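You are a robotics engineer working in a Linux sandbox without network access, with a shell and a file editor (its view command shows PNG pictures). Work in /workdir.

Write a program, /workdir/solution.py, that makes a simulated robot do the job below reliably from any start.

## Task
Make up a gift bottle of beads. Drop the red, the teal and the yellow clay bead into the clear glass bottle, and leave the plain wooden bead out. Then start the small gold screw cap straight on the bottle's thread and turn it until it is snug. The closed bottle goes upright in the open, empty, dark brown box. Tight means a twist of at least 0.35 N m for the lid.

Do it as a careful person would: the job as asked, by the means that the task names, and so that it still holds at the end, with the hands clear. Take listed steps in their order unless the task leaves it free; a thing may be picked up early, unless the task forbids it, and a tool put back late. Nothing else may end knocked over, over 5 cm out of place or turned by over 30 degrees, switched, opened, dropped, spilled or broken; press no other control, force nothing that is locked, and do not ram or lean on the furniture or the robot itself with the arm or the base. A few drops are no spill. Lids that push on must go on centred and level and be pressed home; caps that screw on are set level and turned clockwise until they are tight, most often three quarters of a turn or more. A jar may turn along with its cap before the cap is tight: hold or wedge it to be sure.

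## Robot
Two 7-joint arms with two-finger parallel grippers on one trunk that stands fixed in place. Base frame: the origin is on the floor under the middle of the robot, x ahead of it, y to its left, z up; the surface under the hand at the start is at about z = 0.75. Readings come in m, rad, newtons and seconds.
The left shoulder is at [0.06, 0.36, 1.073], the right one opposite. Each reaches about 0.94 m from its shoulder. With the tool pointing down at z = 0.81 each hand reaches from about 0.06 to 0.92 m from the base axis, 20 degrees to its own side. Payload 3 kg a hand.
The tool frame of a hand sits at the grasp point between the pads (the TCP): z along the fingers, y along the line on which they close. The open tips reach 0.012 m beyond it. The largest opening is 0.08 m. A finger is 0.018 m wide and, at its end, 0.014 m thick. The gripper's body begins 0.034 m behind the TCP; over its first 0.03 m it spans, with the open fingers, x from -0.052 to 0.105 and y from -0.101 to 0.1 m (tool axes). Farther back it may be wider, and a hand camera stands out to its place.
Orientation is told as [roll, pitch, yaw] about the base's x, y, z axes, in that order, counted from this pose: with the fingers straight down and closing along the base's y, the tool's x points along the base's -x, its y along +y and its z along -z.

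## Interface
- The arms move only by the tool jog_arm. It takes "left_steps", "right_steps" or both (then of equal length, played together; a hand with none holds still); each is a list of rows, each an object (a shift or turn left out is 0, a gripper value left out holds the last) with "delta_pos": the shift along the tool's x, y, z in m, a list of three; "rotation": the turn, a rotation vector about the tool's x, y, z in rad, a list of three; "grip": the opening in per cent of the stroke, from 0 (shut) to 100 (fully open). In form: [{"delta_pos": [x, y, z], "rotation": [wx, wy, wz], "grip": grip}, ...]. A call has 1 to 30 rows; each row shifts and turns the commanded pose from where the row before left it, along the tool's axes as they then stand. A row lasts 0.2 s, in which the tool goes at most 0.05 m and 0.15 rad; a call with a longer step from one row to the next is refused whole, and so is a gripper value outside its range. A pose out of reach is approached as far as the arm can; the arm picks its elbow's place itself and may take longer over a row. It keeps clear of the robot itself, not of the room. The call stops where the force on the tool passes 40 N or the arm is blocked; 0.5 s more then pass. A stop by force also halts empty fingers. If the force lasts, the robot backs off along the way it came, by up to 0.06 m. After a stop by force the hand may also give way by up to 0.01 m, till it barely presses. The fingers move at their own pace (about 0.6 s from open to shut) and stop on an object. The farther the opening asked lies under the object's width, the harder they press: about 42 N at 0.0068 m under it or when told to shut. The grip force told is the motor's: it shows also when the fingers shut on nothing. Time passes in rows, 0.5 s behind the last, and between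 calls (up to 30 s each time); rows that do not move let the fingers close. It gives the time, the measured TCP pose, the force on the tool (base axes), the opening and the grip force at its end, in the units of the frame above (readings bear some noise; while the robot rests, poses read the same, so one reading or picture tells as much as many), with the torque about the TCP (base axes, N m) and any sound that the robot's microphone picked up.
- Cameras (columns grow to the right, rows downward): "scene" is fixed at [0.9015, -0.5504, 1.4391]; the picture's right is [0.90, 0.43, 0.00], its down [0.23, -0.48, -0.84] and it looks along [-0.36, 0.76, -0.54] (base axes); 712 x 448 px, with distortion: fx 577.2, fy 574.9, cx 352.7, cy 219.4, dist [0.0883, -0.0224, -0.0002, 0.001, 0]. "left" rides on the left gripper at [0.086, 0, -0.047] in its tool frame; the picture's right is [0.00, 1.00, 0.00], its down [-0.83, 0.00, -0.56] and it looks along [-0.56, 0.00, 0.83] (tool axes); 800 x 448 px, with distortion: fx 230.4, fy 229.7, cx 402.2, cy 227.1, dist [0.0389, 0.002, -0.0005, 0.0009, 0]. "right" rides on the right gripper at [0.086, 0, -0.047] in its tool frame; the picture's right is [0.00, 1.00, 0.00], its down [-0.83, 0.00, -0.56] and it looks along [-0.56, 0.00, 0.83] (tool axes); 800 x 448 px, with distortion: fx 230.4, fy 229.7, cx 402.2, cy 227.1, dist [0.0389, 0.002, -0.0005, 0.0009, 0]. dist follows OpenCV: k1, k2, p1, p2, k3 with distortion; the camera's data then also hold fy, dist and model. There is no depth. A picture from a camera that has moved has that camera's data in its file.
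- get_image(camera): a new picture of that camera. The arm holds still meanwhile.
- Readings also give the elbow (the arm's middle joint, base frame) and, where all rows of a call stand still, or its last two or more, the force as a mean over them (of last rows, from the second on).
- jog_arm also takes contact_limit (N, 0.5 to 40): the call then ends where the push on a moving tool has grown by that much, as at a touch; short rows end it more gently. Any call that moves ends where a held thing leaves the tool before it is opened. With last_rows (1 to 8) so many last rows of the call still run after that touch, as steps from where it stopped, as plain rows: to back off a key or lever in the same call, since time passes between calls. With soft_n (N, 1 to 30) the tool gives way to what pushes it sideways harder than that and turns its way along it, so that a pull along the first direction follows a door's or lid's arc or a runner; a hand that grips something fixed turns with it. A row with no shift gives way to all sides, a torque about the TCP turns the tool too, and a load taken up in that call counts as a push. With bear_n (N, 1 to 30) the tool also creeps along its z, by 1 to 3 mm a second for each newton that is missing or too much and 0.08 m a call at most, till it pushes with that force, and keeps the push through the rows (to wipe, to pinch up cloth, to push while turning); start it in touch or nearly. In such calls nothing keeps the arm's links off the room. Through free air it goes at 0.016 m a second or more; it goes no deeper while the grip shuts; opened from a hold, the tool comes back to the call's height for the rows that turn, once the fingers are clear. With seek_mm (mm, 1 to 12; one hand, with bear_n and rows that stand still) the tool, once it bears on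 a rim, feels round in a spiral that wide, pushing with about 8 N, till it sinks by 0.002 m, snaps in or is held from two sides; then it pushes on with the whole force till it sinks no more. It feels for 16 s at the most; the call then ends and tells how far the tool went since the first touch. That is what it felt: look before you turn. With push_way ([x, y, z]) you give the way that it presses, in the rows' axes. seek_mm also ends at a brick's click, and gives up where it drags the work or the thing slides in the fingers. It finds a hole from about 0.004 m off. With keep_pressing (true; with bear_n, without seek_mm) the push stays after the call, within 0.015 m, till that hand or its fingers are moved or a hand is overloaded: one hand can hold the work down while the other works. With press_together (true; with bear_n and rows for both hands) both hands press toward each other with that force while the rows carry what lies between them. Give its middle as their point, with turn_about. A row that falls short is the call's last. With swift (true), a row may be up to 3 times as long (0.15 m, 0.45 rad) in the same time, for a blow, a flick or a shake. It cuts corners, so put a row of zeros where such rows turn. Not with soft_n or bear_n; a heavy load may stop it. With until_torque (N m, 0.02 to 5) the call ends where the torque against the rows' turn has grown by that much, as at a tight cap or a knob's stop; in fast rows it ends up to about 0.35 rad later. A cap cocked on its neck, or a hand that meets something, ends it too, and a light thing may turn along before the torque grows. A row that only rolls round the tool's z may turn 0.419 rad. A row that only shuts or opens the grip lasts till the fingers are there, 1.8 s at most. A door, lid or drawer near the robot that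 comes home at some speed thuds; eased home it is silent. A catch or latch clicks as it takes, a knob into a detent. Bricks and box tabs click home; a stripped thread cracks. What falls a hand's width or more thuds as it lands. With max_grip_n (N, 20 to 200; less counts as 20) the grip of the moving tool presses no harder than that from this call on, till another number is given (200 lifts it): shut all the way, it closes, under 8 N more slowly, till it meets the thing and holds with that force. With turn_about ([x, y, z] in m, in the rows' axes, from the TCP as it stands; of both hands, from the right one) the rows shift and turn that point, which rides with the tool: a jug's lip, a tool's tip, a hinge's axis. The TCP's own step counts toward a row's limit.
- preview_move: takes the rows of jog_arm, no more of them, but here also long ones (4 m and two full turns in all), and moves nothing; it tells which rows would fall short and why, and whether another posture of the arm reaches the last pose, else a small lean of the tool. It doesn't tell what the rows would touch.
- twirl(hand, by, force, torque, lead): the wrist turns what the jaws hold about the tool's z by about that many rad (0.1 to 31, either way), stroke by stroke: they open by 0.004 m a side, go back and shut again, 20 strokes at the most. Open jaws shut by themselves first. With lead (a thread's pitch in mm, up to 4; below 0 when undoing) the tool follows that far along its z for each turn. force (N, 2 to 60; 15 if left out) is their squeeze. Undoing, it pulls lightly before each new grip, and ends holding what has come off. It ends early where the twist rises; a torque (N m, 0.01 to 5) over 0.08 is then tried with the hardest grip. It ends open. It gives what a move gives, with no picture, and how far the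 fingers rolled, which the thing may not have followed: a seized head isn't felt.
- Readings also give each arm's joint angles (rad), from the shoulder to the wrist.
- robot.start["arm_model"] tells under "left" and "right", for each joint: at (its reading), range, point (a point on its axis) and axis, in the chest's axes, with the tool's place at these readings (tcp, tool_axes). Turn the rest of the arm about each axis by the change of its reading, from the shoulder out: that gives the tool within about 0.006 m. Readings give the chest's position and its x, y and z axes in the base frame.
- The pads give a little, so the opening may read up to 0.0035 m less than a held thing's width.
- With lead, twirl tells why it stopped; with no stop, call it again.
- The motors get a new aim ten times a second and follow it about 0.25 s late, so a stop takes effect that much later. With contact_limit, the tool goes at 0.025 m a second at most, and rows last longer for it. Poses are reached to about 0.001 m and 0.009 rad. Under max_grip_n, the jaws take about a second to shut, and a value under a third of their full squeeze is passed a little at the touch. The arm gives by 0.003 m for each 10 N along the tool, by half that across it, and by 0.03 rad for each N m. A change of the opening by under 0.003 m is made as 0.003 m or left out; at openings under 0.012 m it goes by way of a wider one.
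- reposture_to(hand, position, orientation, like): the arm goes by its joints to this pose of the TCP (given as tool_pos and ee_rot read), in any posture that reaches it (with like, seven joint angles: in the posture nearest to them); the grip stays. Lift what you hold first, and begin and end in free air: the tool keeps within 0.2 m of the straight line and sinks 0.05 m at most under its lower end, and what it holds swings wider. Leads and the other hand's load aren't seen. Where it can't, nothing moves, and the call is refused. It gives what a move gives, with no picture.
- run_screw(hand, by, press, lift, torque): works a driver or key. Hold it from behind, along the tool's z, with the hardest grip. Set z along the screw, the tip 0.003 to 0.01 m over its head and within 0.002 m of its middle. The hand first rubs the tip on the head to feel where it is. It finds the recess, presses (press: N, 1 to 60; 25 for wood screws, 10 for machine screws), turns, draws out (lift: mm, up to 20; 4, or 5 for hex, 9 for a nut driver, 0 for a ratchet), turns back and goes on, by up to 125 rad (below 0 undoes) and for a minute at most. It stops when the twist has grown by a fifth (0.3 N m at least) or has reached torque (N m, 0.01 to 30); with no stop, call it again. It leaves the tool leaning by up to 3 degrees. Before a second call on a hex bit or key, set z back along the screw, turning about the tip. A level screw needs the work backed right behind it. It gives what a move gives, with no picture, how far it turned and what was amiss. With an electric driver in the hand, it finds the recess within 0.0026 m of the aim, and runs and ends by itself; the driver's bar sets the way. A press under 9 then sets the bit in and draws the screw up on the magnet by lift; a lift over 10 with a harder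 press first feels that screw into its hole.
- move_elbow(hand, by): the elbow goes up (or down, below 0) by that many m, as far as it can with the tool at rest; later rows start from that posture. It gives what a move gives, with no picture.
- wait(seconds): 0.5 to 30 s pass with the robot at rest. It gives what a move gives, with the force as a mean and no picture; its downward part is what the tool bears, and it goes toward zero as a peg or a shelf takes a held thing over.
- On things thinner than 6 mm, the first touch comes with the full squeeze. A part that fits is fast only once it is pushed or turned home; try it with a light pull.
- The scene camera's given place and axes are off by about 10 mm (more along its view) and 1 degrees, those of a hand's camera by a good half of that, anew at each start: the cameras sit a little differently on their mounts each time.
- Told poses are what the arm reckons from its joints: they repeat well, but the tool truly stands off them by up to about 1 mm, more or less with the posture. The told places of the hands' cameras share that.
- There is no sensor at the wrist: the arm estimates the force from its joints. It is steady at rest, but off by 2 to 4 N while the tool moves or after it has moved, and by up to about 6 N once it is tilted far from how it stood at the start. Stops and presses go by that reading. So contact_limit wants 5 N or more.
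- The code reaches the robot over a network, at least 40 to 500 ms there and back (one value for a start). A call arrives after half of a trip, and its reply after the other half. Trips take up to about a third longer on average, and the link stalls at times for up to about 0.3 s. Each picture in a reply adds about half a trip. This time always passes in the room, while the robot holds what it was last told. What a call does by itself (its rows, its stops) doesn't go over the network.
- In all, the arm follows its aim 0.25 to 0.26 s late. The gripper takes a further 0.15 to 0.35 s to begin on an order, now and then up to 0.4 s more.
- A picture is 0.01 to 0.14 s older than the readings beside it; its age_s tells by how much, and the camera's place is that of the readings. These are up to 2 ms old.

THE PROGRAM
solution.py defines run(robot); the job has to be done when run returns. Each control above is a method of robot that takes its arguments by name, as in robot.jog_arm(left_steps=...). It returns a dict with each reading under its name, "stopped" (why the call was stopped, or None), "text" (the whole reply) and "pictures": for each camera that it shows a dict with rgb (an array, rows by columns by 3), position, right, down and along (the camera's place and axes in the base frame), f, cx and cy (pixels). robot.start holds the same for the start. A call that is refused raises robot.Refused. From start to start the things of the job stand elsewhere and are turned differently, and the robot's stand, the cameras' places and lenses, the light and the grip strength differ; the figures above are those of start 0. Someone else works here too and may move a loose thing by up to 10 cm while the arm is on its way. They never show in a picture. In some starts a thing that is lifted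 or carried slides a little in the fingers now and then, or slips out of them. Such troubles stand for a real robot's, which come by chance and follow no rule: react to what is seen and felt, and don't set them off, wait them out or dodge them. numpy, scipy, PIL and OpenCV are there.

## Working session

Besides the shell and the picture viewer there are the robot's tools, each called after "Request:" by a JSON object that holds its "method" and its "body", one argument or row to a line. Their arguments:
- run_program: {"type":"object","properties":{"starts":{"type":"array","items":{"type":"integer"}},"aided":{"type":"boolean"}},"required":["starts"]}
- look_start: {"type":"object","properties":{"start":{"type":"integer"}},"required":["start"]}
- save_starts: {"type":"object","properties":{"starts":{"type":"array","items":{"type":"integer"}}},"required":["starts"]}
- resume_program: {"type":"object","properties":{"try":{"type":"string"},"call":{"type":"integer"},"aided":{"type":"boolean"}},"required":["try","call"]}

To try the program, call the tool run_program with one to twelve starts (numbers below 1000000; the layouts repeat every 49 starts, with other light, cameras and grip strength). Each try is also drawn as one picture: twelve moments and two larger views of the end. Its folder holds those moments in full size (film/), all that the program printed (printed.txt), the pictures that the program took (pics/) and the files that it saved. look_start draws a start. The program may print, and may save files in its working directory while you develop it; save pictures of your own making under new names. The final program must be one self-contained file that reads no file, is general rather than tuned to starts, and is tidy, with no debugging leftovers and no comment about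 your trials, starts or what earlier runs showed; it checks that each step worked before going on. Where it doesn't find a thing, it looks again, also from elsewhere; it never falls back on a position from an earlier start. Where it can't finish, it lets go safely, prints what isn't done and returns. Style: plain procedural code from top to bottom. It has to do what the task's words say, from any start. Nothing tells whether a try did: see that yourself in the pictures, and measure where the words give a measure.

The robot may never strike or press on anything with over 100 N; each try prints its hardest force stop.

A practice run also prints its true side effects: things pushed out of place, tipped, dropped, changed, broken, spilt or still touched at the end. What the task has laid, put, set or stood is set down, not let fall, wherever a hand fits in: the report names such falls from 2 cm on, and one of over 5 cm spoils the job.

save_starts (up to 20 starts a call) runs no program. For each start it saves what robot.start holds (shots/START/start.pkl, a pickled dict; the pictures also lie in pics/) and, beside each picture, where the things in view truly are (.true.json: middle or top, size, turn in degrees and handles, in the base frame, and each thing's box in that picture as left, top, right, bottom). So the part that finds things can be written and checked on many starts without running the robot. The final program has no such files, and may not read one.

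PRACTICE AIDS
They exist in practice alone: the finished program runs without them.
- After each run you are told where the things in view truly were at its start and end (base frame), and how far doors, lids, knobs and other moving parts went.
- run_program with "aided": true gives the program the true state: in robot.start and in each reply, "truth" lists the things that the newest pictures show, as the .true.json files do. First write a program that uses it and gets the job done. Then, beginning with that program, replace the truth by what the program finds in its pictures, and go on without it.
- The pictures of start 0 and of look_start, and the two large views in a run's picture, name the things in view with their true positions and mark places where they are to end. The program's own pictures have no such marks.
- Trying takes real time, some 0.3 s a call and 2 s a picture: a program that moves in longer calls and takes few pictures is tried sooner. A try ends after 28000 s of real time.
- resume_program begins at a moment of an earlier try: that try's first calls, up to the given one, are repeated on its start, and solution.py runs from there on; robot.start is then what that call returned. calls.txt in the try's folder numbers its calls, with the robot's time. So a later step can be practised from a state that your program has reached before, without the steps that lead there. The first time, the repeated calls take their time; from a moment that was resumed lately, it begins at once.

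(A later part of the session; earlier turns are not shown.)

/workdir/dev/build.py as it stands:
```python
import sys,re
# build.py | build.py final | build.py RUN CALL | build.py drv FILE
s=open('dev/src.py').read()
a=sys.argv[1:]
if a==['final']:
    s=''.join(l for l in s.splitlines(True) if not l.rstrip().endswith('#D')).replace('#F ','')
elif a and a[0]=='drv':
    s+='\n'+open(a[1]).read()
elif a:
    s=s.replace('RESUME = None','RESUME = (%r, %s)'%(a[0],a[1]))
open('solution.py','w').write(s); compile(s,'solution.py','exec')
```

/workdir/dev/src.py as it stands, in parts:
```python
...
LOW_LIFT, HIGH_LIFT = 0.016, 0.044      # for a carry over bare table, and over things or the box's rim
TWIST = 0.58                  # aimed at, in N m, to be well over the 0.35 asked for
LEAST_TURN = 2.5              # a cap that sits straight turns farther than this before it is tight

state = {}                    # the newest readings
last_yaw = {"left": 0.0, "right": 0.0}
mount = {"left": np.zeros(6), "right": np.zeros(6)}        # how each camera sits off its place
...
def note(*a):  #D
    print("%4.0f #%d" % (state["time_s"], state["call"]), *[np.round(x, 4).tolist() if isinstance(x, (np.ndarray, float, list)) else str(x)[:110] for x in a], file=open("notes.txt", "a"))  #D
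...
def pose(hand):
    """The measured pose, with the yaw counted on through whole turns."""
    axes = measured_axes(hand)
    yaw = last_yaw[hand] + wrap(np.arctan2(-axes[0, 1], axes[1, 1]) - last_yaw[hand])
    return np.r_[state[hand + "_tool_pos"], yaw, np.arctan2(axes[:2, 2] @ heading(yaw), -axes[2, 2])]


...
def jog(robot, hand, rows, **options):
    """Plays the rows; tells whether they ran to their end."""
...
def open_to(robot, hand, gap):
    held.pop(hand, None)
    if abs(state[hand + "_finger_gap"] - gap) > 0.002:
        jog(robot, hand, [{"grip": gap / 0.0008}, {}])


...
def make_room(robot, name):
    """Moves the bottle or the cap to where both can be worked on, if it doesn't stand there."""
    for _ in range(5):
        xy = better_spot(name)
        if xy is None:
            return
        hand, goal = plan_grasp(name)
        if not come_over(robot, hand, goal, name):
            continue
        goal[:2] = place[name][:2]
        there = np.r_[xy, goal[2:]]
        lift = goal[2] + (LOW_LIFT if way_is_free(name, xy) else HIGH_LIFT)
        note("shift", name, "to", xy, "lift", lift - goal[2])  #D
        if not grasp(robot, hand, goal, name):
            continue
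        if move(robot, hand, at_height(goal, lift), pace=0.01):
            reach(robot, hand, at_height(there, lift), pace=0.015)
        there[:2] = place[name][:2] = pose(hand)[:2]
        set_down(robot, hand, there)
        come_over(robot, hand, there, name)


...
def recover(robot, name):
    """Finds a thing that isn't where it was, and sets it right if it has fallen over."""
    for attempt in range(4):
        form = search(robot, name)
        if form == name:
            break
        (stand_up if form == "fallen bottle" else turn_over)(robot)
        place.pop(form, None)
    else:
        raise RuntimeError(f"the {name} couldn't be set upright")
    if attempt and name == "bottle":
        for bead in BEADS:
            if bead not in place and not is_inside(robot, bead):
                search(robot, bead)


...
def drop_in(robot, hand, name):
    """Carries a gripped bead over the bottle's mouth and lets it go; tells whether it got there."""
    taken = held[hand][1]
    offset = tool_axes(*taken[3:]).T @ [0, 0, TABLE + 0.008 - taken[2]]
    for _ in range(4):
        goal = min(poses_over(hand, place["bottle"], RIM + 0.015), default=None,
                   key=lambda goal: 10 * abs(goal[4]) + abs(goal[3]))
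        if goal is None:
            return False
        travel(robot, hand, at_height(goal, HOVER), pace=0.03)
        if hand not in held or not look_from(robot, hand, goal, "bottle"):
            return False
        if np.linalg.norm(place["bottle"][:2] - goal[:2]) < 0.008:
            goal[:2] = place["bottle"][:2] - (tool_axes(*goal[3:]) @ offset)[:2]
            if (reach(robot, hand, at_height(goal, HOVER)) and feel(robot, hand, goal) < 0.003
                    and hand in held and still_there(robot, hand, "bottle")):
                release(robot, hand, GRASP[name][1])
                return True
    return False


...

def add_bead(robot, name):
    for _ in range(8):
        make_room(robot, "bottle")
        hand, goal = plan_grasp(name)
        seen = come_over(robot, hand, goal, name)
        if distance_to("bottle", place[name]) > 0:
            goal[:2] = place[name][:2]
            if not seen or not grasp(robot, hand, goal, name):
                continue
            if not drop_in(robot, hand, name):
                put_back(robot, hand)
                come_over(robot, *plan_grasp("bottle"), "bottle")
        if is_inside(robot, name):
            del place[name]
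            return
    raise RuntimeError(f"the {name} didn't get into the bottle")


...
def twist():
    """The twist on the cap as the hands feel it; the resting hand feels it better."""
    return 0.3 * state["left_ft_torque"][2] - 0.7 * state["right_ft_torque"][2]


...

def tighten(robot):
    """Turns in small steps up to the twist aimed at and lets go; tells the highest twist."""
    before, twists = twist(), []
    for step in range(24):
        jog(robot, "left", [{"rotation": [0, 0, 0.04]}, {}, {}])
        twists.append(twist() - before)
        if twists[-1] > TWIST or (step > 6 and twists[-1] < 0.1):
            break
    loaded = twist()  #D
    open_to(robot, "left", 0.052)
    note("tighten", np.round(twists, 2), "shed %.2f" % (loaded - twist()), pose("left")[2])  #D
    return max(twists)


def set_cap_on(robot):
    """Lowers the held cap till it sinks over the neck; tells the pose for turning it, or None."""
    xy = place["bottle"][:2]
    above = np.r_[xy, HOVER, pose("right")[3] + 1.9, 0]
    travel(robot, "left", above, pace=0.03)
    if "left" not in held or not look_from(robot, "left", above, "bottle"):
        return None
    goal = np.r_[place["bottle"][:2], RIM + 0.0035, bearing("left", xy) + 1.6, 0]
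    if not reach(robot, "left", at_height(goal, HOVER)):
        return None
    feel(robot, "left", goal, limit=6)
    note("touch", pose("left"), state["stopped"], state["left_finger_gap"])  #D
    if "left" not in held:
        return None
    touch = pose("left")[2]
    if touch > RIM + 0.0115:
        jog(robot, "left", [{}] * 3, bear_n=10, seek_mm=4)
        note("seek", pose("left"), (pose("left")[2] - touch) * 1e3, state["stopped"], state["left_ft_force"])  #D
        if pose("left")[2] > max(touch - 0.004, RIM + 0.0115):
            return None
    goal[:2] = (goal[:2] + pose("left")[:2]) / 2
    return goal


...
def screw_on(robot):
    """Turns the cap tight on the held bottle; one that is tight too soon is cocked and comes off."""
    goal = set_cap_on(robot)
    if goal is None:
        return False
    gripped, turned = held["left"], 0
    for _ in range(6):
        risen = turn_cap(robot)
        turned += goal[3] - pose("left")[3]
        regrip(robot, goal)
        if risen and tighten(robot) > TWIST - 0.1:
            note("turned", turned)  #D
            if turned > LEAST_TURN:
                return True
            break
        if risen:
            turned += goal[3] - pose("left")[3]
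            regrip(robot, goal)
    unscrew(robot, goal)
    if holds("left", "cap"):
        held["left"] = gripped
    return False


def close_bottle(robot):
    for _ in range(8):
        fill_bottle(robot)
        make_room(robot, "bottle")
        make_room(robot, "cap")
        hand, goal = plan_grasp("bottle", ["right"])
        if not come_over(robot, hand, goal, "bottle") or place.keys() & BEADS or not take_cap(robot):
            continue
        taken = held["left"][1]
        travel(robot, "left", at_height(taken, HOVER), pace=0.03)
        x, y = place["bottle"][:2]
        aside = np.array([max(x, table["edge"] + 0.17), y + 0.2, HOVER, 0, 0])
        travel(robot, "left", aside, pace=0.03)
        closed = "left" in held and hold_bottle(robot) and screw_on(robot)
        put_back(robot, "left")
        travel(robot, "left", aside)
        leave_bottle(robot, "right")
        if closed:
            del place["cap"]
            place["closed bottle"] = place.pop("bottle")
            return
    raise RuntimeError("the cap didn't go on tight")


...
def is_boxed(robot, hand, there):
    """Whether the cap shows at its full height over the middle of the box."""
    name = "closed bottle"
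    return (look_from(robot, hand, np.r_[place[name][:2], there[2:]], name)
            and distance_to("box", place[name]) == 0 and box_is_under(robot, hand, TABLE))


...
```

```bash
cd /workdir && cp dev/src.py dev/src_036.py && python - <<'E'
s=open('dev/src.py').read()
def rep(a,b,n=1):
    global s
    assert s.count(a)==n,(a,s.count(a))
    s=s.replace(a,b)
a=s.index('def tighten(robot):'); b=s.index('def set_cap_on(')
s=s[:a]+'''def tighten(robot):
    """Turns in small steps up to the twist aimed at and lets go; tells whether the cap is tight."""
    before, twists, most = twist(), [0, 0], 0
    for step in range(24):
        jog(robot, "left", [{"rotation": [0, 0, 0.04]}, {}, {}])
        twists.append(twist() - before)
        most = max(most, np.mean(twists[-3:]))
        if most > TWIST or (step > 6 and np.mean(twists[-3:]) < 0.1):
            break
    loaded = twist()
    open_to(robot, "left", 0.052)
    note("tighten", np.round(twists[2:], 2), "shed %.2f" % (loaded - twist()), pose("left")[2])  #D
    return (most + loaded - twist()) / 2 > TIGHT


'''+s[b:]
rep('if risen and tighten(robot) > TWIST - 0.1:','if risen and tighten(robot):')
rep('''TWIST = 0.58                  # aimed at, in N m, to be well over the 0.35 asked for
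''','''TWIST, TIGHT = 0.58, 0.45     # aimed at and accepted, in N m: well over 0.35, as readings are rough
''')
rep('''    if goal is None:
        return False
    gripped''','''    if goal is None or "left" not in held:
        return False
    gripped''')
rep('''    for attempt in range(4):
        form''','''    for attempt in range(TRIES):
        form''')
rep('''def add_bead(robot, name):
    for _ in range(8):''','''def add_bead(robot, name):
    for _ in range(TRIES):''')
rep('''def close_bottle(robot):
    for _ in range(8):''','''def close_bottle(robot):
    for _ in range(TRIES):''')
rep('''    name = "closed bottle"
    for _ in range(6):''','''    name = "closed bottle"
    for _ in range(TRIES):''')
rep('''    for _ in range(5):
        xy = better_spot''','''    for _ in range(TRIES):
        xy = better_spot''')
rep('''
state = {} ''','''TRIES = 10                    # for each step of the job

state = {} ''')
open('dev/src.py','w').write(s)
E
python dev/build.py final; sed -n 1,62p solution.py; awk 'length>100{c++} END{print c" lines over 100"}' solution.py
```

```text
"""Drop three clay beads into a glass bottle, screw its cap on and stand it in the gift box.

A pose is (x, y, z, yaw, lean): with a lean of 0 the fingers point straight down, and a lean tips
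them toward the heading given by yaw, about the line on which they close.
"""
import warnings

import cv2
import numpy as np
from scipy.optimize import least_squares
from scipy.spatial.transform import Rotation

TABLE = 0.75
HOVER = 0.93                  # at this height of the TCP a hand passes over the bottle
SIDE = {"left": 1, "right": -1}
DOWN = np.diag([-1.0, 1.0, -1.0])
ZONE = (np.array([0.5, -0.66]), np.array([0.9, 0.6]))      # where things are looked for
CELL = 0.002
SURVEY = [(0.56, 0.32, 1.06, 0), (0.60, 0.22, 0.98, 0.9), (0.62, 0.10, 0.98, -0.9),
          (0.60, 0.0, 1.06, 0), (0.70, 0.14, 1.06, 0)]     # left hand; mirrored for the right

# Colours are log(R/G) and log(B/G) less those of the table, each with its tolerance.
BEADS = {"red bead": (0.69, 0.55, 0.25, 0.2), "teal bead": (-0.83, 0.58, 0.3, 0.2),
         "yellow bead": (-0.2, -0.24, 0.1, 0.22)}
GOLD = (-0.05, 0.0, 0.16, 0.3)
DARK_GOLD = (0.05, -0.05, 0.25, 0.35)
BROWN = (0.1, 0.25, 0.2, 0.2)
GLASS = (-0.12, 0.4, 0.3, 0.3)
# The least match that counts as a sighting.
SURE = {"bottle": 0.34, "closed bottle": 0.62, "fallen bottle": 0.88, "cap": 0.48,
        "upturned cap": 0.78, "box": 0.3, **dict.fromkeys(BEADS, 0.7)}
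UPSET = {"bottle": "fallen bottle", "closed bottle": "fallen bottle", "cap": "upturned cap"}

# Half length, half width, corner radius and height of each thing.
SHAPE = {"bottle": (0, 0, 0.033, 0.128), "closed bottle": (0, 0, 0.033, 0.132),
         "fallen bottle": (0.035, 0, 0.033, 0.066), "cap": (0, 0, 0.02, 0.016),
         "upturned cap": (0, 0, 0.02, 0.016), "box": (0.05, 0.0375, 0, 0.03),
         **dict.fromkeys(BEADS, (0, 0, 0.0105, 0.016))}
# Height of the TCP over the table, opening on the way in, width held and squeeze.
GRASP = {"bottle": (0.122, 0.066, 0.035, 200), "closed bottle": (0.124, 0.066, 0.0385, 200),
         "fallen bottle": (0.036, 0.08, 0.065, 200), "cap": (0.0155, 0.06, 0.0385, 200),
         "upturned cap": (0.0155, 0.06, 0.0385, 200),
         **dict.fromkeys(BEADS, (0.0145, 0.036, 0.018, 20))}
RING = 0.1108                 # height of the gold ring round the bottle's neck
RIM = TABLE + 0.128
LOW_LIFT, HIGH_LIFT = 0.016, 0.044      # for a carry over bare table, and over things or the box's rim
TWIST, TIGHT = 0.58, 0.45     # aimed at and accepted, in N m: well over 0.35, as readings are rough
LEAST_TURN = 2.5              # a cap that sits straight turns farther than this before it is tight
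TRIES = 10                    # for each step of the job

state = {}                    # the newest readings
last_yaw = {"left": 0.0, "right": 0.0}
mount = {"left": np.zeros(6), "right": np.zeros(6)}        # how each camera sits off its place
place = {}                    # name: (x, y, yaw) of the things that stand on the table
held = {}                     # hand: (name, the pose at which it was gripped)
table = {}                    # its front edge, and the distance of each cell from other things


# ---------------------------------------------------------------- moving

def heading(angle):
    return np.array([np.cos(angle), np.sin(angle)])
19 lines over 100
```

```bash
cd /workdir && ls && ls dev runs | head -100 && wc -l dev/src.py solution.py
```

```text
dev
pics
runs
shots
solution.py
start0
dev:
ba.py
ba2.py
build.py
busy.py
cal.py
cal2.py
cal3.py
cam.py
caps.py
cl.py
col.py
col2.py
col3.py
collect.py
d1.py
d2.py
d3.py
det.py
e1.py
e2.py
e3.py
e4.py
e5.py
e6.py
e7.py
e8.py
hack_tip.py
ins.py
ins2.py
ins3.py
kin.py
lib0.py
list.py
lv.py
m.png
m1.png
mont.py
mounts.pkl
mounts2.pkl
mp.py
n.sh
o1.txt
o2.txt
probe.py
rect.py
ring.py
rp.py
rv.py
s.sh
seen0.pkl
seen1.pkl
show.py
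slides.py
src.py
src_030.py
src_033.py
src_036.py
src_v1.py
t1.py
t10.py
t2.py
t3.py
t4.py
t5.py
t5b.py
t6.py
t6b.py
t7.py
t8.py
t9.py
ups.py
vis.py
when.py

runs:
003_start3
004_start3
005_start3
006_start3
007_start3
008_start3
009_start3
010_start3
011_start3
012_start3
013_start0
013_start2
013_start4
013_start5
014_start1
014_start58
014_start59
014_start6
014_start60
014_start61
014_start7
014_start8
015_start3
016_start3
  1248 dev/src.py
  1181 solution.py
  2429 total
```

```bash
cd /workdir && sed -n 1,420p dev/src.py
```

```text
"""Drop three clay beads into a glass bottle, screw its cap on and stand it in the gift box.

A pose is (x, y, z, yaw, lean): with a lean of 0 the fingers point straight down, and a lean tips
them toward the heading given by yaw, about the line on which they close.
"""
import warnings
import pickle  #D

import cv2
import numpy as np
from scipy.optimize import least_squares
from scipy.spatial.transform import Rotation

TABLE = 0.75
HOVER = 0.93                  # at this height of the TCP a hand passes over the bottle
SIDE = {"left": 1, "right": -1}
DOWN = np.diag([-1.0, 1.0, -1.0])
ZONE = (np.array([0.5, -0.66]), np.array([0.9, 0.6]))      # where things are looked for
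CELL = 0.002
SURVEY = [(0.56, 0.32, 1.06, 0), (0.60, 0.22, 0.98, 0.9), (0.62, 0.10, 0.98, -0.9),
          (0.60, 0.0, 1.06, 0), (0.70, 0.14, 1.06, 0)]     # left hand; mirrored for the right

# Colours are log(R/G) and log(B/G) less those of the table, each with its tolerance.
BEADS = {"red bead": (0.69, 0.55, 0.25, 0.2), "teal bead": (-0.83, 0.58, 0.3, 0.2),
         "yellow bead": (-0.2, -0.24, 0.1, 0.22)}
GOLD = (-0.05, 0.0, 0.16, 0.3)
DARK_GOLD = (0.05, -0.05, 0.25, 0.35)
BROWN = (0.1, 0.25, 0.2, 0.2)
GLASS = (-0.12, 0.4, 0.3, 0.3)
# The least match that counts as a sighting.
SURE = {"bottle": 0.34, "closed bottle": 0.62, "fallen bottle": 0.88, "cap": 0.48,
        "upturned cap": 0.78, "box": 0.3, **dict.fromkeys(BEADS, 0.7)}
UPSET = {"bottle": "fallen bottle", "closed bottle": "fallen bottle", "cap": "upturned cap"}

# Half length, half width, corner radius and height of each thing.
SHAPE = {"bottle": (0, 0, 0.033, 0.128), "closed bottle": (0, 0, 0.033, 0.132),
         "fallen bottle": (0.035, 0, 0.033, 0.066), "cap": (0, 0, 0.02, 0.016),
         "upturned cap": (0, 0, 0.02, 0.016), "box": (0.05, 0.0375, 0, 0.03),
         **dict.fromkeys(BEADS, (0, 0, 0.0105, 0.016))}
# Height of the TCP over the table, opening on the way in, width held and squeeze.
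GRASP = {"bottle": (0.122, 0.066, 0.035, 200), "closed bottle": (0.124, 0.066, 0.0385, 200),
         "fallen bottle": (0.036, 0.08, 0.065, 200), "cap": (0.0155, 0.06, 0.0385, 200),
         "upturned cap": (0.0155, 0.06, 0.0385, 200),
         **dict.fromkeys(BEADS, (0.0145, 0.036, 0.018, 20))}
RING = 0.1108                 # height of the gold ring round the bottle's neck
RIM = TABLE + 0.128
LOW_LIFT, HIGH_LIFT = 0.016, 0.044      # for a carry over bare table, and over things or the box's rim
TWIST, TIGHT = 0.58, 0.45     # aimed at and accepted, in N m: well over 0.35, as readings are rough
LEAST_TURN = 2.5              # a cap that sits straight turns farther than this before it is tight
TRIES = 10                    # for each step of the job

state = {}                    # the newest readings
last_yaw = {"left": 0.0, "right": 0.0}
mount = {"left": np.zeros(6), "right": np.zeros(6)}        # how each camera sits off its place
place = {}                    # name: (x, y, yaw) of the things that stand on the table
held = {}                     # hand: (name, the pose at which it was gripped)
table = {}                    # its front edge, and the distance of each cell from other things
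LOG = []  #D
def note(*a):  #D
    print("%4.0f #%d" % (state["time_s"], state["call"]), *[np.round(x, 4).tolist() if isinstance(x, (np.ndarray, float, list)) else str(x)[:110] for x in a], file=open("notes.txt", "a"))  #D
RESUME = None  #D
class Recorder:  #D
    def __init__(self, robot):  #D
        self.robot, self.Refused = robot, robot.Refused  #D
        self.old = pickle.load(open("/workdir/runs/%s/replies.pkl" % RESUME[0], "rb"))[:RESUME[1] + 1] if RESUME else []  #D
        self.start = self.old[0][1] if RESUME else robot.start  #D
        self.replies = [("start", self.start)]  #D
    def __getattr__(self, name):  #D
        def call(**k):  #D
            if len(self.replies) < len(self.old):  #D
                kind, reply = self.old[len(self.replies)]  #D
                assert kind == name, (len(self.replies), kind, name)  #D
            else: reply = getattr(self.robot, name)(**k)  #D
            self.replies.append((name, reply))  #D
            state["call"] = len(self.replies) - 1  #D
            return reply  #D
        return call  #D
def true_of(name):  #D
    ts = state.get("truth") or []  #D
    key = {"bottle": "gift bottle", "cap": "lid", "box": "kraft gift box"}.get(name.split()[-1], "clay bead")  #D
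    ts = [t for t in ts if t["name"] == key]  #D
    if not ts or name not in place: return ""  #D
    t = min(ts, key=lambda t: np.linalg.norm(t["centre"][:2] - place[name][:2]))  #D
    return "err " + str(((place[name][:2] - t["centre"][:2]) * 1e3).round(1).tolist())  #D


# ---------------------------------------------------------------- moving

def heading(angle):
    return np.array([np.cos(angle), np.sin(angle)])


def wrap(angle):
    return (angle + np.pi) % (2 * np.pi) - np.pi


def tool_axes(yaw, lean):
    return Rotation.from_euler("yz", [-lean, yaw]).as_matrix() @ DOWN


def measured_axes(hand):
    return Rotation.from_euler("xyz", state[hand + "_ee_rot"]).as_matrix() @ DOWN


def pose(hand):
    """The measured pose, with the yaw counted on through whole turns."""
    axes = measured_axes(hand)
    yaw = last_yaw[hand] + wrap(np.arctan2(-axes[0, 1], axes[1, 1]) - last_yaw[hand])
    return np.r_[state[hand + "_tool_pos"], yaw, np.arctan2(axes[:2, 2] @ heading(yaw), -axes[2, 2])]


def at_height(goal, z):
    return np.r_[goal[:2], z, goal[3:]]


def jog(robot, hand, rows, **options):
    """Plays the rows; tells whether they ran to their end."""
    state.update(robot.jog_arm(**{hand + "_steps": rows}, **options))
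    if state["stopped"] and not options: note("STOP", hand, state["stopped"])  #D
    if hand in held and not holds(hand, held[hand][0]):
        name = held.pop(hand)[0]
        note("LOST", name, pose(hand))  #D
        place[name] = np.r_[pose(hand)[:2], 0]
    return not state["stopped"]


def move(robot, hand, goal, pace=0.04, **options):
    """Goes straight to the goal, by at most pace in a row; tells whether nothing stopped it."""
    start, axes = pose(hand), measured_axes(hand)
    way = goal - start
    roll = Rotation.from_matrix(axes @ tool_axes(*start[3:]).T).as_rotvec()
    turn = np.hypot(*way[3:]) + np.linalg.norm(roll)
    count = int(np.ceil(max(np.linalg.norm(way[:3]) / pace, turn / 0.14, 1)))
    for first in range(0, count, 30):
        shares = np.arange(first + 1, min(first + 30, count) + 1) / count
        rows = []
        for share in shares:
            after = (Rotation.from_rotvec(roll * (1 - share)).as_matrix()
                     @ tool_axes(*(start + way * share)[3:]))
            rows.append({"delta_pos": (axes.T @ way[:3] / count).tolist(),
                         "rotation": Rotation.from_matrix(axes.T @ after).as_rotvec().tolist()})
            axes = after
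        last_yaw[hand] = start[3] + way[3] * shares.mean()
        if not jog(robot, hand, rows, **options):
            return False
    return True


def reach(robot, hand, goal, pace=0.04):
    """Moves through free air and takes up what is left of the way; tells whether it got there."""
    for _ in range(3):
        if np.all(np.abs(goal - pose(hand)) < [0.0005, 0.0005, 0.0008, 0.01, 0.01]):
            break
        if not move(robot, hand, goal, pace):
            return False
    if not np.all(np.abs(goal - pose(hand)) < [0.003, 0.003, 0.003, 0.04, 0.04]): note("SHORT", hand, goal, pose(hand), state[hand + "_joint angles"])  #D
    return np.all(np.abs(goal - pose(hand)) < [0.003, 0.003, 0.003, 0.04, 0.04])


def travel(robot, hand, goal, pace=0.04):
    """Rises clear of the things on the table, then goes to the goal."""
    here = pose(hand)
    if here[2] < HOVER - 0.005 and not move(robot, hand, at_height(here, HOVER), pace):
        return False
    return reach(robot, hand, goal, pace)


def feel(robot, hand, goal, limit=8):
    """Moves slowly and stops at a touch; tells how far short of the goal the hand is."""
    move(robot, hand, goal, pace=0.006, contact_limit=limit)
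    return np.linalg.norm(goal[:3] - pose(hand)[:3])


def park(robot, hand):
    goal = np.array([0.45, 0.4 * SIDE[hand], 1.1, 0, 0])
    if hand not in held and np.linalg.norm(goal - pose(hand)) > 0.05:
        travel(robot, hand, goal)


def other(hand):
    return "right" if hand == "left" else "left"


def open_to(robot, hand, gap):
    held.pop(hand, None)
    if abs(state[hand + "_finger_gap"] - gap) > 0.002:
        jog(robot, hand, [{"grip": gap / 0.0008}, {}])


def shut(robot, hand, squeeze=200):
    jog(robot, hand, [{"grip": 0}, {}, {}], max_grip_n=squeeze)


def holds(hand, name):
    return abs(state[hand + "_finger_gap"] - GRASP[name][2]) < 0.0055


# ---------------------------------------------------------------- seeing

def set_mount(view, offset):
    view["eye"] = view["told eye"] + view["told axes"] @ offset[:3]
    view["axes"] = view["told axes"] @ Rotation.from_rotvec(offset[3:]).as_matrix()


def project(view, points):
    lens = view["lens"]
    seen = (points - view["eye"]) @ view["axes"]
    depth = np.maximum(seen[..., 2], 1e-3)
    x, y = np.clip(seen[..., 0] / depth, -4, 4), np.clip(seen[..., 1] / depth, -4, 4)
    k1, k2, p1, p2, k3 = lens["dist"]
    r2 = np.minimum(x * x + y * y, 5.0)
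    gain = 1 + r2 * (k1 + r2 * (k2 + r2 * k3))
    column = (x * gain + 2 * p1 * x * y + p2 * (r2 + 2 * x * x)) * lens["f"] + lens["cx"]
    row = (y * gain + p1 * (r2 + 2 * y * y) + 2 * p2 * x * y) * lens["fy"] + lens["cy"]
    return np.stack([column, row], -1).astype(np.float32)


def sample(view, points):
    """Brightness and colour at a grid of points; NaN where they aren't seen."""
    return cv2.remap(view["tone"], project(view, points), None, cv2.INTER_LINEAR,
                     borderValue=(np.nan,) * 3)


def blank(view, points):
    """Blanks out the part of the picture that a convex body with these corners covers."""
    mask = np.zeros(view["tone"].shape[:2], np.uint8)
    cv2.fillConvexPoly(mask, cv2.convexHull(project(view, points).astype(np.int32)), 1)
    view["tone"][mask > 0] = np.nan


def blank_bottle(view, xy, foot):
    blank(view, np.vstack([np.r_[xy, foot + z] + radius * spokes(16)
                           for z, radius in ((0, 0.036), (0.092, 0.036), (0.134, 0.023))]))


def plane(low, high, step, z):
    x, y = np.meshgrid(np.arange(low[0], high[0], step), np.arange(low[1], high[1], step),
                       indexing="ij")
    return np.dstack([x, y, np.full_like(x, z)])


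def patch(centre, size, step, z):
    return plane(centre[:2] - size, centre[:2] + size + step / 2, step, z)


def spokes(count):
    return np.c_[heading(np.arange(count) * 2 * np.pi / count).T, np.zeros(count)]


def steepness(view, points):
    ray = view["eye"] - points
    return ray[..., 2] / np.linalg.norm(ray, axis=-1)


def take_view(robot, hand):
    """A picture from that hand, without the hand itself, in tones relative to the table's."""
    reply = robot.get_image(camera=hand)  #D
    state["truth"] = reply.get("truth")  #D
    picture = reply["pictures"][hand]  #D
    #F picture = robot.get_image(camera=hand)["pictures"][hand]
    red, green, blue = cv2.split(np.log(picture["rgb"].astype(np.float32) + 8))
    view = {"hand": hand, "lens": picture, "tone": np.dstack([green, red - green, blue - green]),
            "told eye": np.array(picture["position"]),
            "told axes": np.array([picture["right"], picture["down"], picture["along"]]).T}
    set_mount(view, mount[hand])
    finger = np.array([(x, y + state[hand + "_finger_gap"] / 2, z) for x in (-0.013, 0.013)
                       for y, z in ((-0.006, 0.018), (0.022, 0.018), (-0.004, -0.034), (0.04, -0.02))])
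    body = np.array([(0.03, y, z) for y in (-0.1, 0, 0.1) for z in (-0.027, -0.06)])
    for part in (finger, finger * [1, -1, 1], body):
        blank(view, pose(hand)[:3] + part @ measured_axes(hand).T)
    grid = plane((0.56, -0.6), (max(0.77, view["eye"][0] + 0.12), 0.6), 0.004, TABLE)
    view["tone"] -= np.nanmedian(sample(view, grid)[steepness(view, grid) > 0.45], 0)
    if hand in held and state["truth"]: note("held", held[hand][0], min([(np.linalg.norm(t["centre"] - pose(hand)[:3]), ((t["centre"] - pose(hand)[:3]) @ measured_axes(hand) * 1e3).round(1).tolist(), t["tilt"]) for t in state["truth"] if t["name"] in ("lid", "clay bead", "gift bottle") and t["name"][-3:] == {"cap": "lid"}.get(held[hand][0][-3:], held[hand][0][-3:])] or [(0, "unseen")])[1:])  #D
    LOG.append(dict({k: x for k, x in view.items() if k != "tone"}, truth=state["truth"], pose=pose(hand), gap=state[hand + "_finger_gap"], place=dict(place), held=dict(held), mount=mount[hand], t=state["time_s"]))  #D
    return view


def likeness(tone, colour):
    off = ((tone[..., 1] - colour[0]) / colour[2]) ** 2 + ((tone[..., 2] - colour[1]) / colour[3]) ** 2
    return np.nan_to_num(np.exp(-off ** 2))


def ring_mean(image, inner, outer, step):
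    """The mean over a ring round each cell."""
    size = int(outer / step) + 1
    radius = np.hypot(*np.mgrid[-size:size + 1, -size:size + 1]) * step
    kernel = ((radius >= inner) & (radius <= outer)).astype(np.float32)
    return cv2.filter2D(image, -1, kernel / kernel.sum(), borderType=cv2.BORDER_REPLICATE)


def peak(view, grid, score):
    score = np.where(steepness(view, grid) > 0.5, score, 0)
    index = np.unravel_index(score.argmax(), score.shape)
    return grid[index], float(score[index])


def contrast(view, points, way):
    return np.nan_to_num(sample(view, points + way) - sample(view, points - way))


def find_bead(view, low, high, colour):
    """A round spot of the bead's colour, with none of that colour round it."""
    grid = plane(low - 0.022, high + 0.022, 0.001, TABLE + 0.008)
    tone = sample(view, grid)
    like = likeness(tone, colour)
    score = (ring_mean(like, 0, 0.008, 0.001)
             - 2 * ring_mean(like + np.isnan(tone[..., 0]), 0.017, 0.022, 0.001))
    point, score = peak(view, grid[22:-22, 22:-22], score[22:-22, 22:-22])
    weight = like * (np.linalg.norm(grid - point, axis=2) < 0.022) + 1e-12
    return np.r_[np.average(grid.reshape(-1, 3), 0, weight.ravel()), 0], score


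def ring_match(view, grid, count):
    score = 0
    for way in spokes(count):
        inner, ring, outer = [sample(view, grid + radius * way) @ np.float32([[1, 0], [0, 0], [1, 1]])
                              for radius in (0.0145, 0.0185, 0.0225)]
        match = np.tanh((np.minimum(inner, outer) - ring) / [0.12, 0.06]).mean(-1)
        score = score + np.nan_to_num(np.maximum(match, -0.15))
    return score / count


def find_bottle(view, low, high):
    """The gold ring at the neck: a thin circle with less blue than the glass beside it."""
    grid = plane(low, high, 0.002, TABLE + RING)
    grid = patch(peak(view, grid, ring_match(view, grid, 20))[0], 0.003, 0.0002, TABLE + RING)
    point, score = peak(view, grid, cv2.GaussianBlur(ring_match(view, grid, 60), (0, 0), 2))
    return np.r_[point, 0], score


def hollow_match(view, grid, count):
    return np.mean([np.tanh(contrast(view, grid + 0.017 * way, 0.0017 * way)[..., 0] / 0.2)
                    for way in spokes(count)], 0)


def find_upturned_cap(view, low, high):
    """A bright rim round a dark gold hollow."""
    grid = plane(low, high, 0.0015, TABLE + 0.0155)
    gold = ring_mean(likeness(sample(view, grid), DARK_GOLD), 0, 0.021, 0.0015)
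    point, _ = peak(view, grid, gold * hollow_match(view, grid, 16))
    grid = patch(point, 0.002, 0.00025, point[2])
    point, score = peak(view, grid, hollow_match(view, grid, 48))
    return np.r_[point, 0], score


def cap_match(view, grid, count, width):
    """The cap's top is less red than its own wall and the table."""
    score = 0
    for way in spokes(count):
        step = contrast(view, grid + 0.0195 * way, width * way)
        score = (score + 0.6 * np.tanh(step[..., 1] / 0.04)
                 + 0.4 * np.tanh(np.hypot(step[..., 0], step[..., 2]) / 0.15))
    return score / count


def find_disc(view, grid, outline):
    """An even gold disc among the cells where the outline matches."""
    tone = sample(view, grid)
    gold = ring_mean(likeness(tone, GOLD), 0, 0.015, 0.002)
    tone = np.nan_to_num(tone) * np.float32([0.5, 1, 1])
    uneven = (ring_mean(tone ** 2, 0, 0.015, 0.002) - ring_mean(tone, 0, 0.015, 0.002) ** 2).sum(2)
    point, score = peak(view, grid, outline * gold * np.exp(-uneven / 0.12 ** 2))
    grid = patch(point, 0.004, 0.00025, point[2])
    point, _ = peak(view, grid, cv2.GaussianBlur(cap_match(view, grid, 48, 0.0018), (0, 0), 2))
    return np.r_[point, 0], score


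def find_cap(view, low, high):
    grid = plane(low, high, 0.002, TABLE + 0.0138)
    found, score = find_disc(view, grid, cap_match(view, grid, 20, 0.003))
    hollow = hollow_match(view, patch(found, 0.002, 0.0005, TABLE + 0.0155), 24).max()
    return found, score * (hollow < SURE["upturned cap"])


def find_closed_bottle(view, low, high):
    """The cap's disc, with an edge all round and glass below it."""
    grid = plane(low, high, 0.002, TABLE + 0.13)
    glass = ring_mean(likeness(sample(view, grid - [0, 0, 0.07]), GLASS), 0, 0.03, 0.002)
    steps = np.array([contrast(view, grid + 0.0195 * way, 0.003 * way) for way in spokes(20)])
    edge = np.tanh(np.linalg.norm(steps / [0.2, 0.05, 0.2], axis=-1)).mean(0)
    return find_disc(view, grid, edge ** 3 * np.minimum(glass / 0.4, 1))


def box_match(view, grid, yaw, width):
    """The rim is darker within than without; the outline is bluer within than the table."""
    score = 0
    for wall in range(4):
        way = np.r_[heading(yaw + wall * np.pi / 2), 0]
        out, half = SHAPE["box"][wall % 2], SHAPE["box"][1 - wall % 2]
        facing = (view["eye"] - grid.mean((0, 1))) @ way > out
        for along in np.linspace(-0.85, 0.85, 6) * half:
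            points = grid + out * way + along * np.cross([0, 0, 1], way)
            rim = contrast(view, points - facing * 0.002 * way, width * way)[..., 0]
            outline = contrast(view, points - [0, 0, facing * 0.029], width * way)[..., 2]
            score = score + np.tanh(rim / 0.6) - np.tanh(outline / 0.3)
    return score / 48


def fit_outline(view, match, point, yaw, stages):
    for size, step, turn, count, width in stages:
        grid = patch(point, size, step, point[2])
        fits = [(*peak(view, grid, match(view, grid, angle, width)), angle)
                for angle in yaw + np.linspace(-turn, turn, count)]
        point, score, yaw = max(fits, key=lambda fit: fit[1])
    return np.r_[point, yaw], score


def find_box(view, low, high):
    grid = plane(low, high, 0.003, TABLE + 0.029)
    tone = sample(view, grid)
    dark = likeness(tone, BROWN) * (tone[..., 0] < -0.25)
    point, share = peak(view, grid, ring_mean(dark, 0, 0.036, 0.003))
    found, score = fit_outline(view, box_match, point, 0, [
        (0.027, 0.003, np.pi / 2, 19, 0.005), (0.005, 0.0005, 0.12, 9, 0.003),
        (0.0015, 0.00025, 0.03, 7, 0.0025)])
    return found, share * score


def glass_match(view, grid, yaw, width):
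    """The outline of a bottle that lies with its foot toward yaw is bluer within than without."""
```

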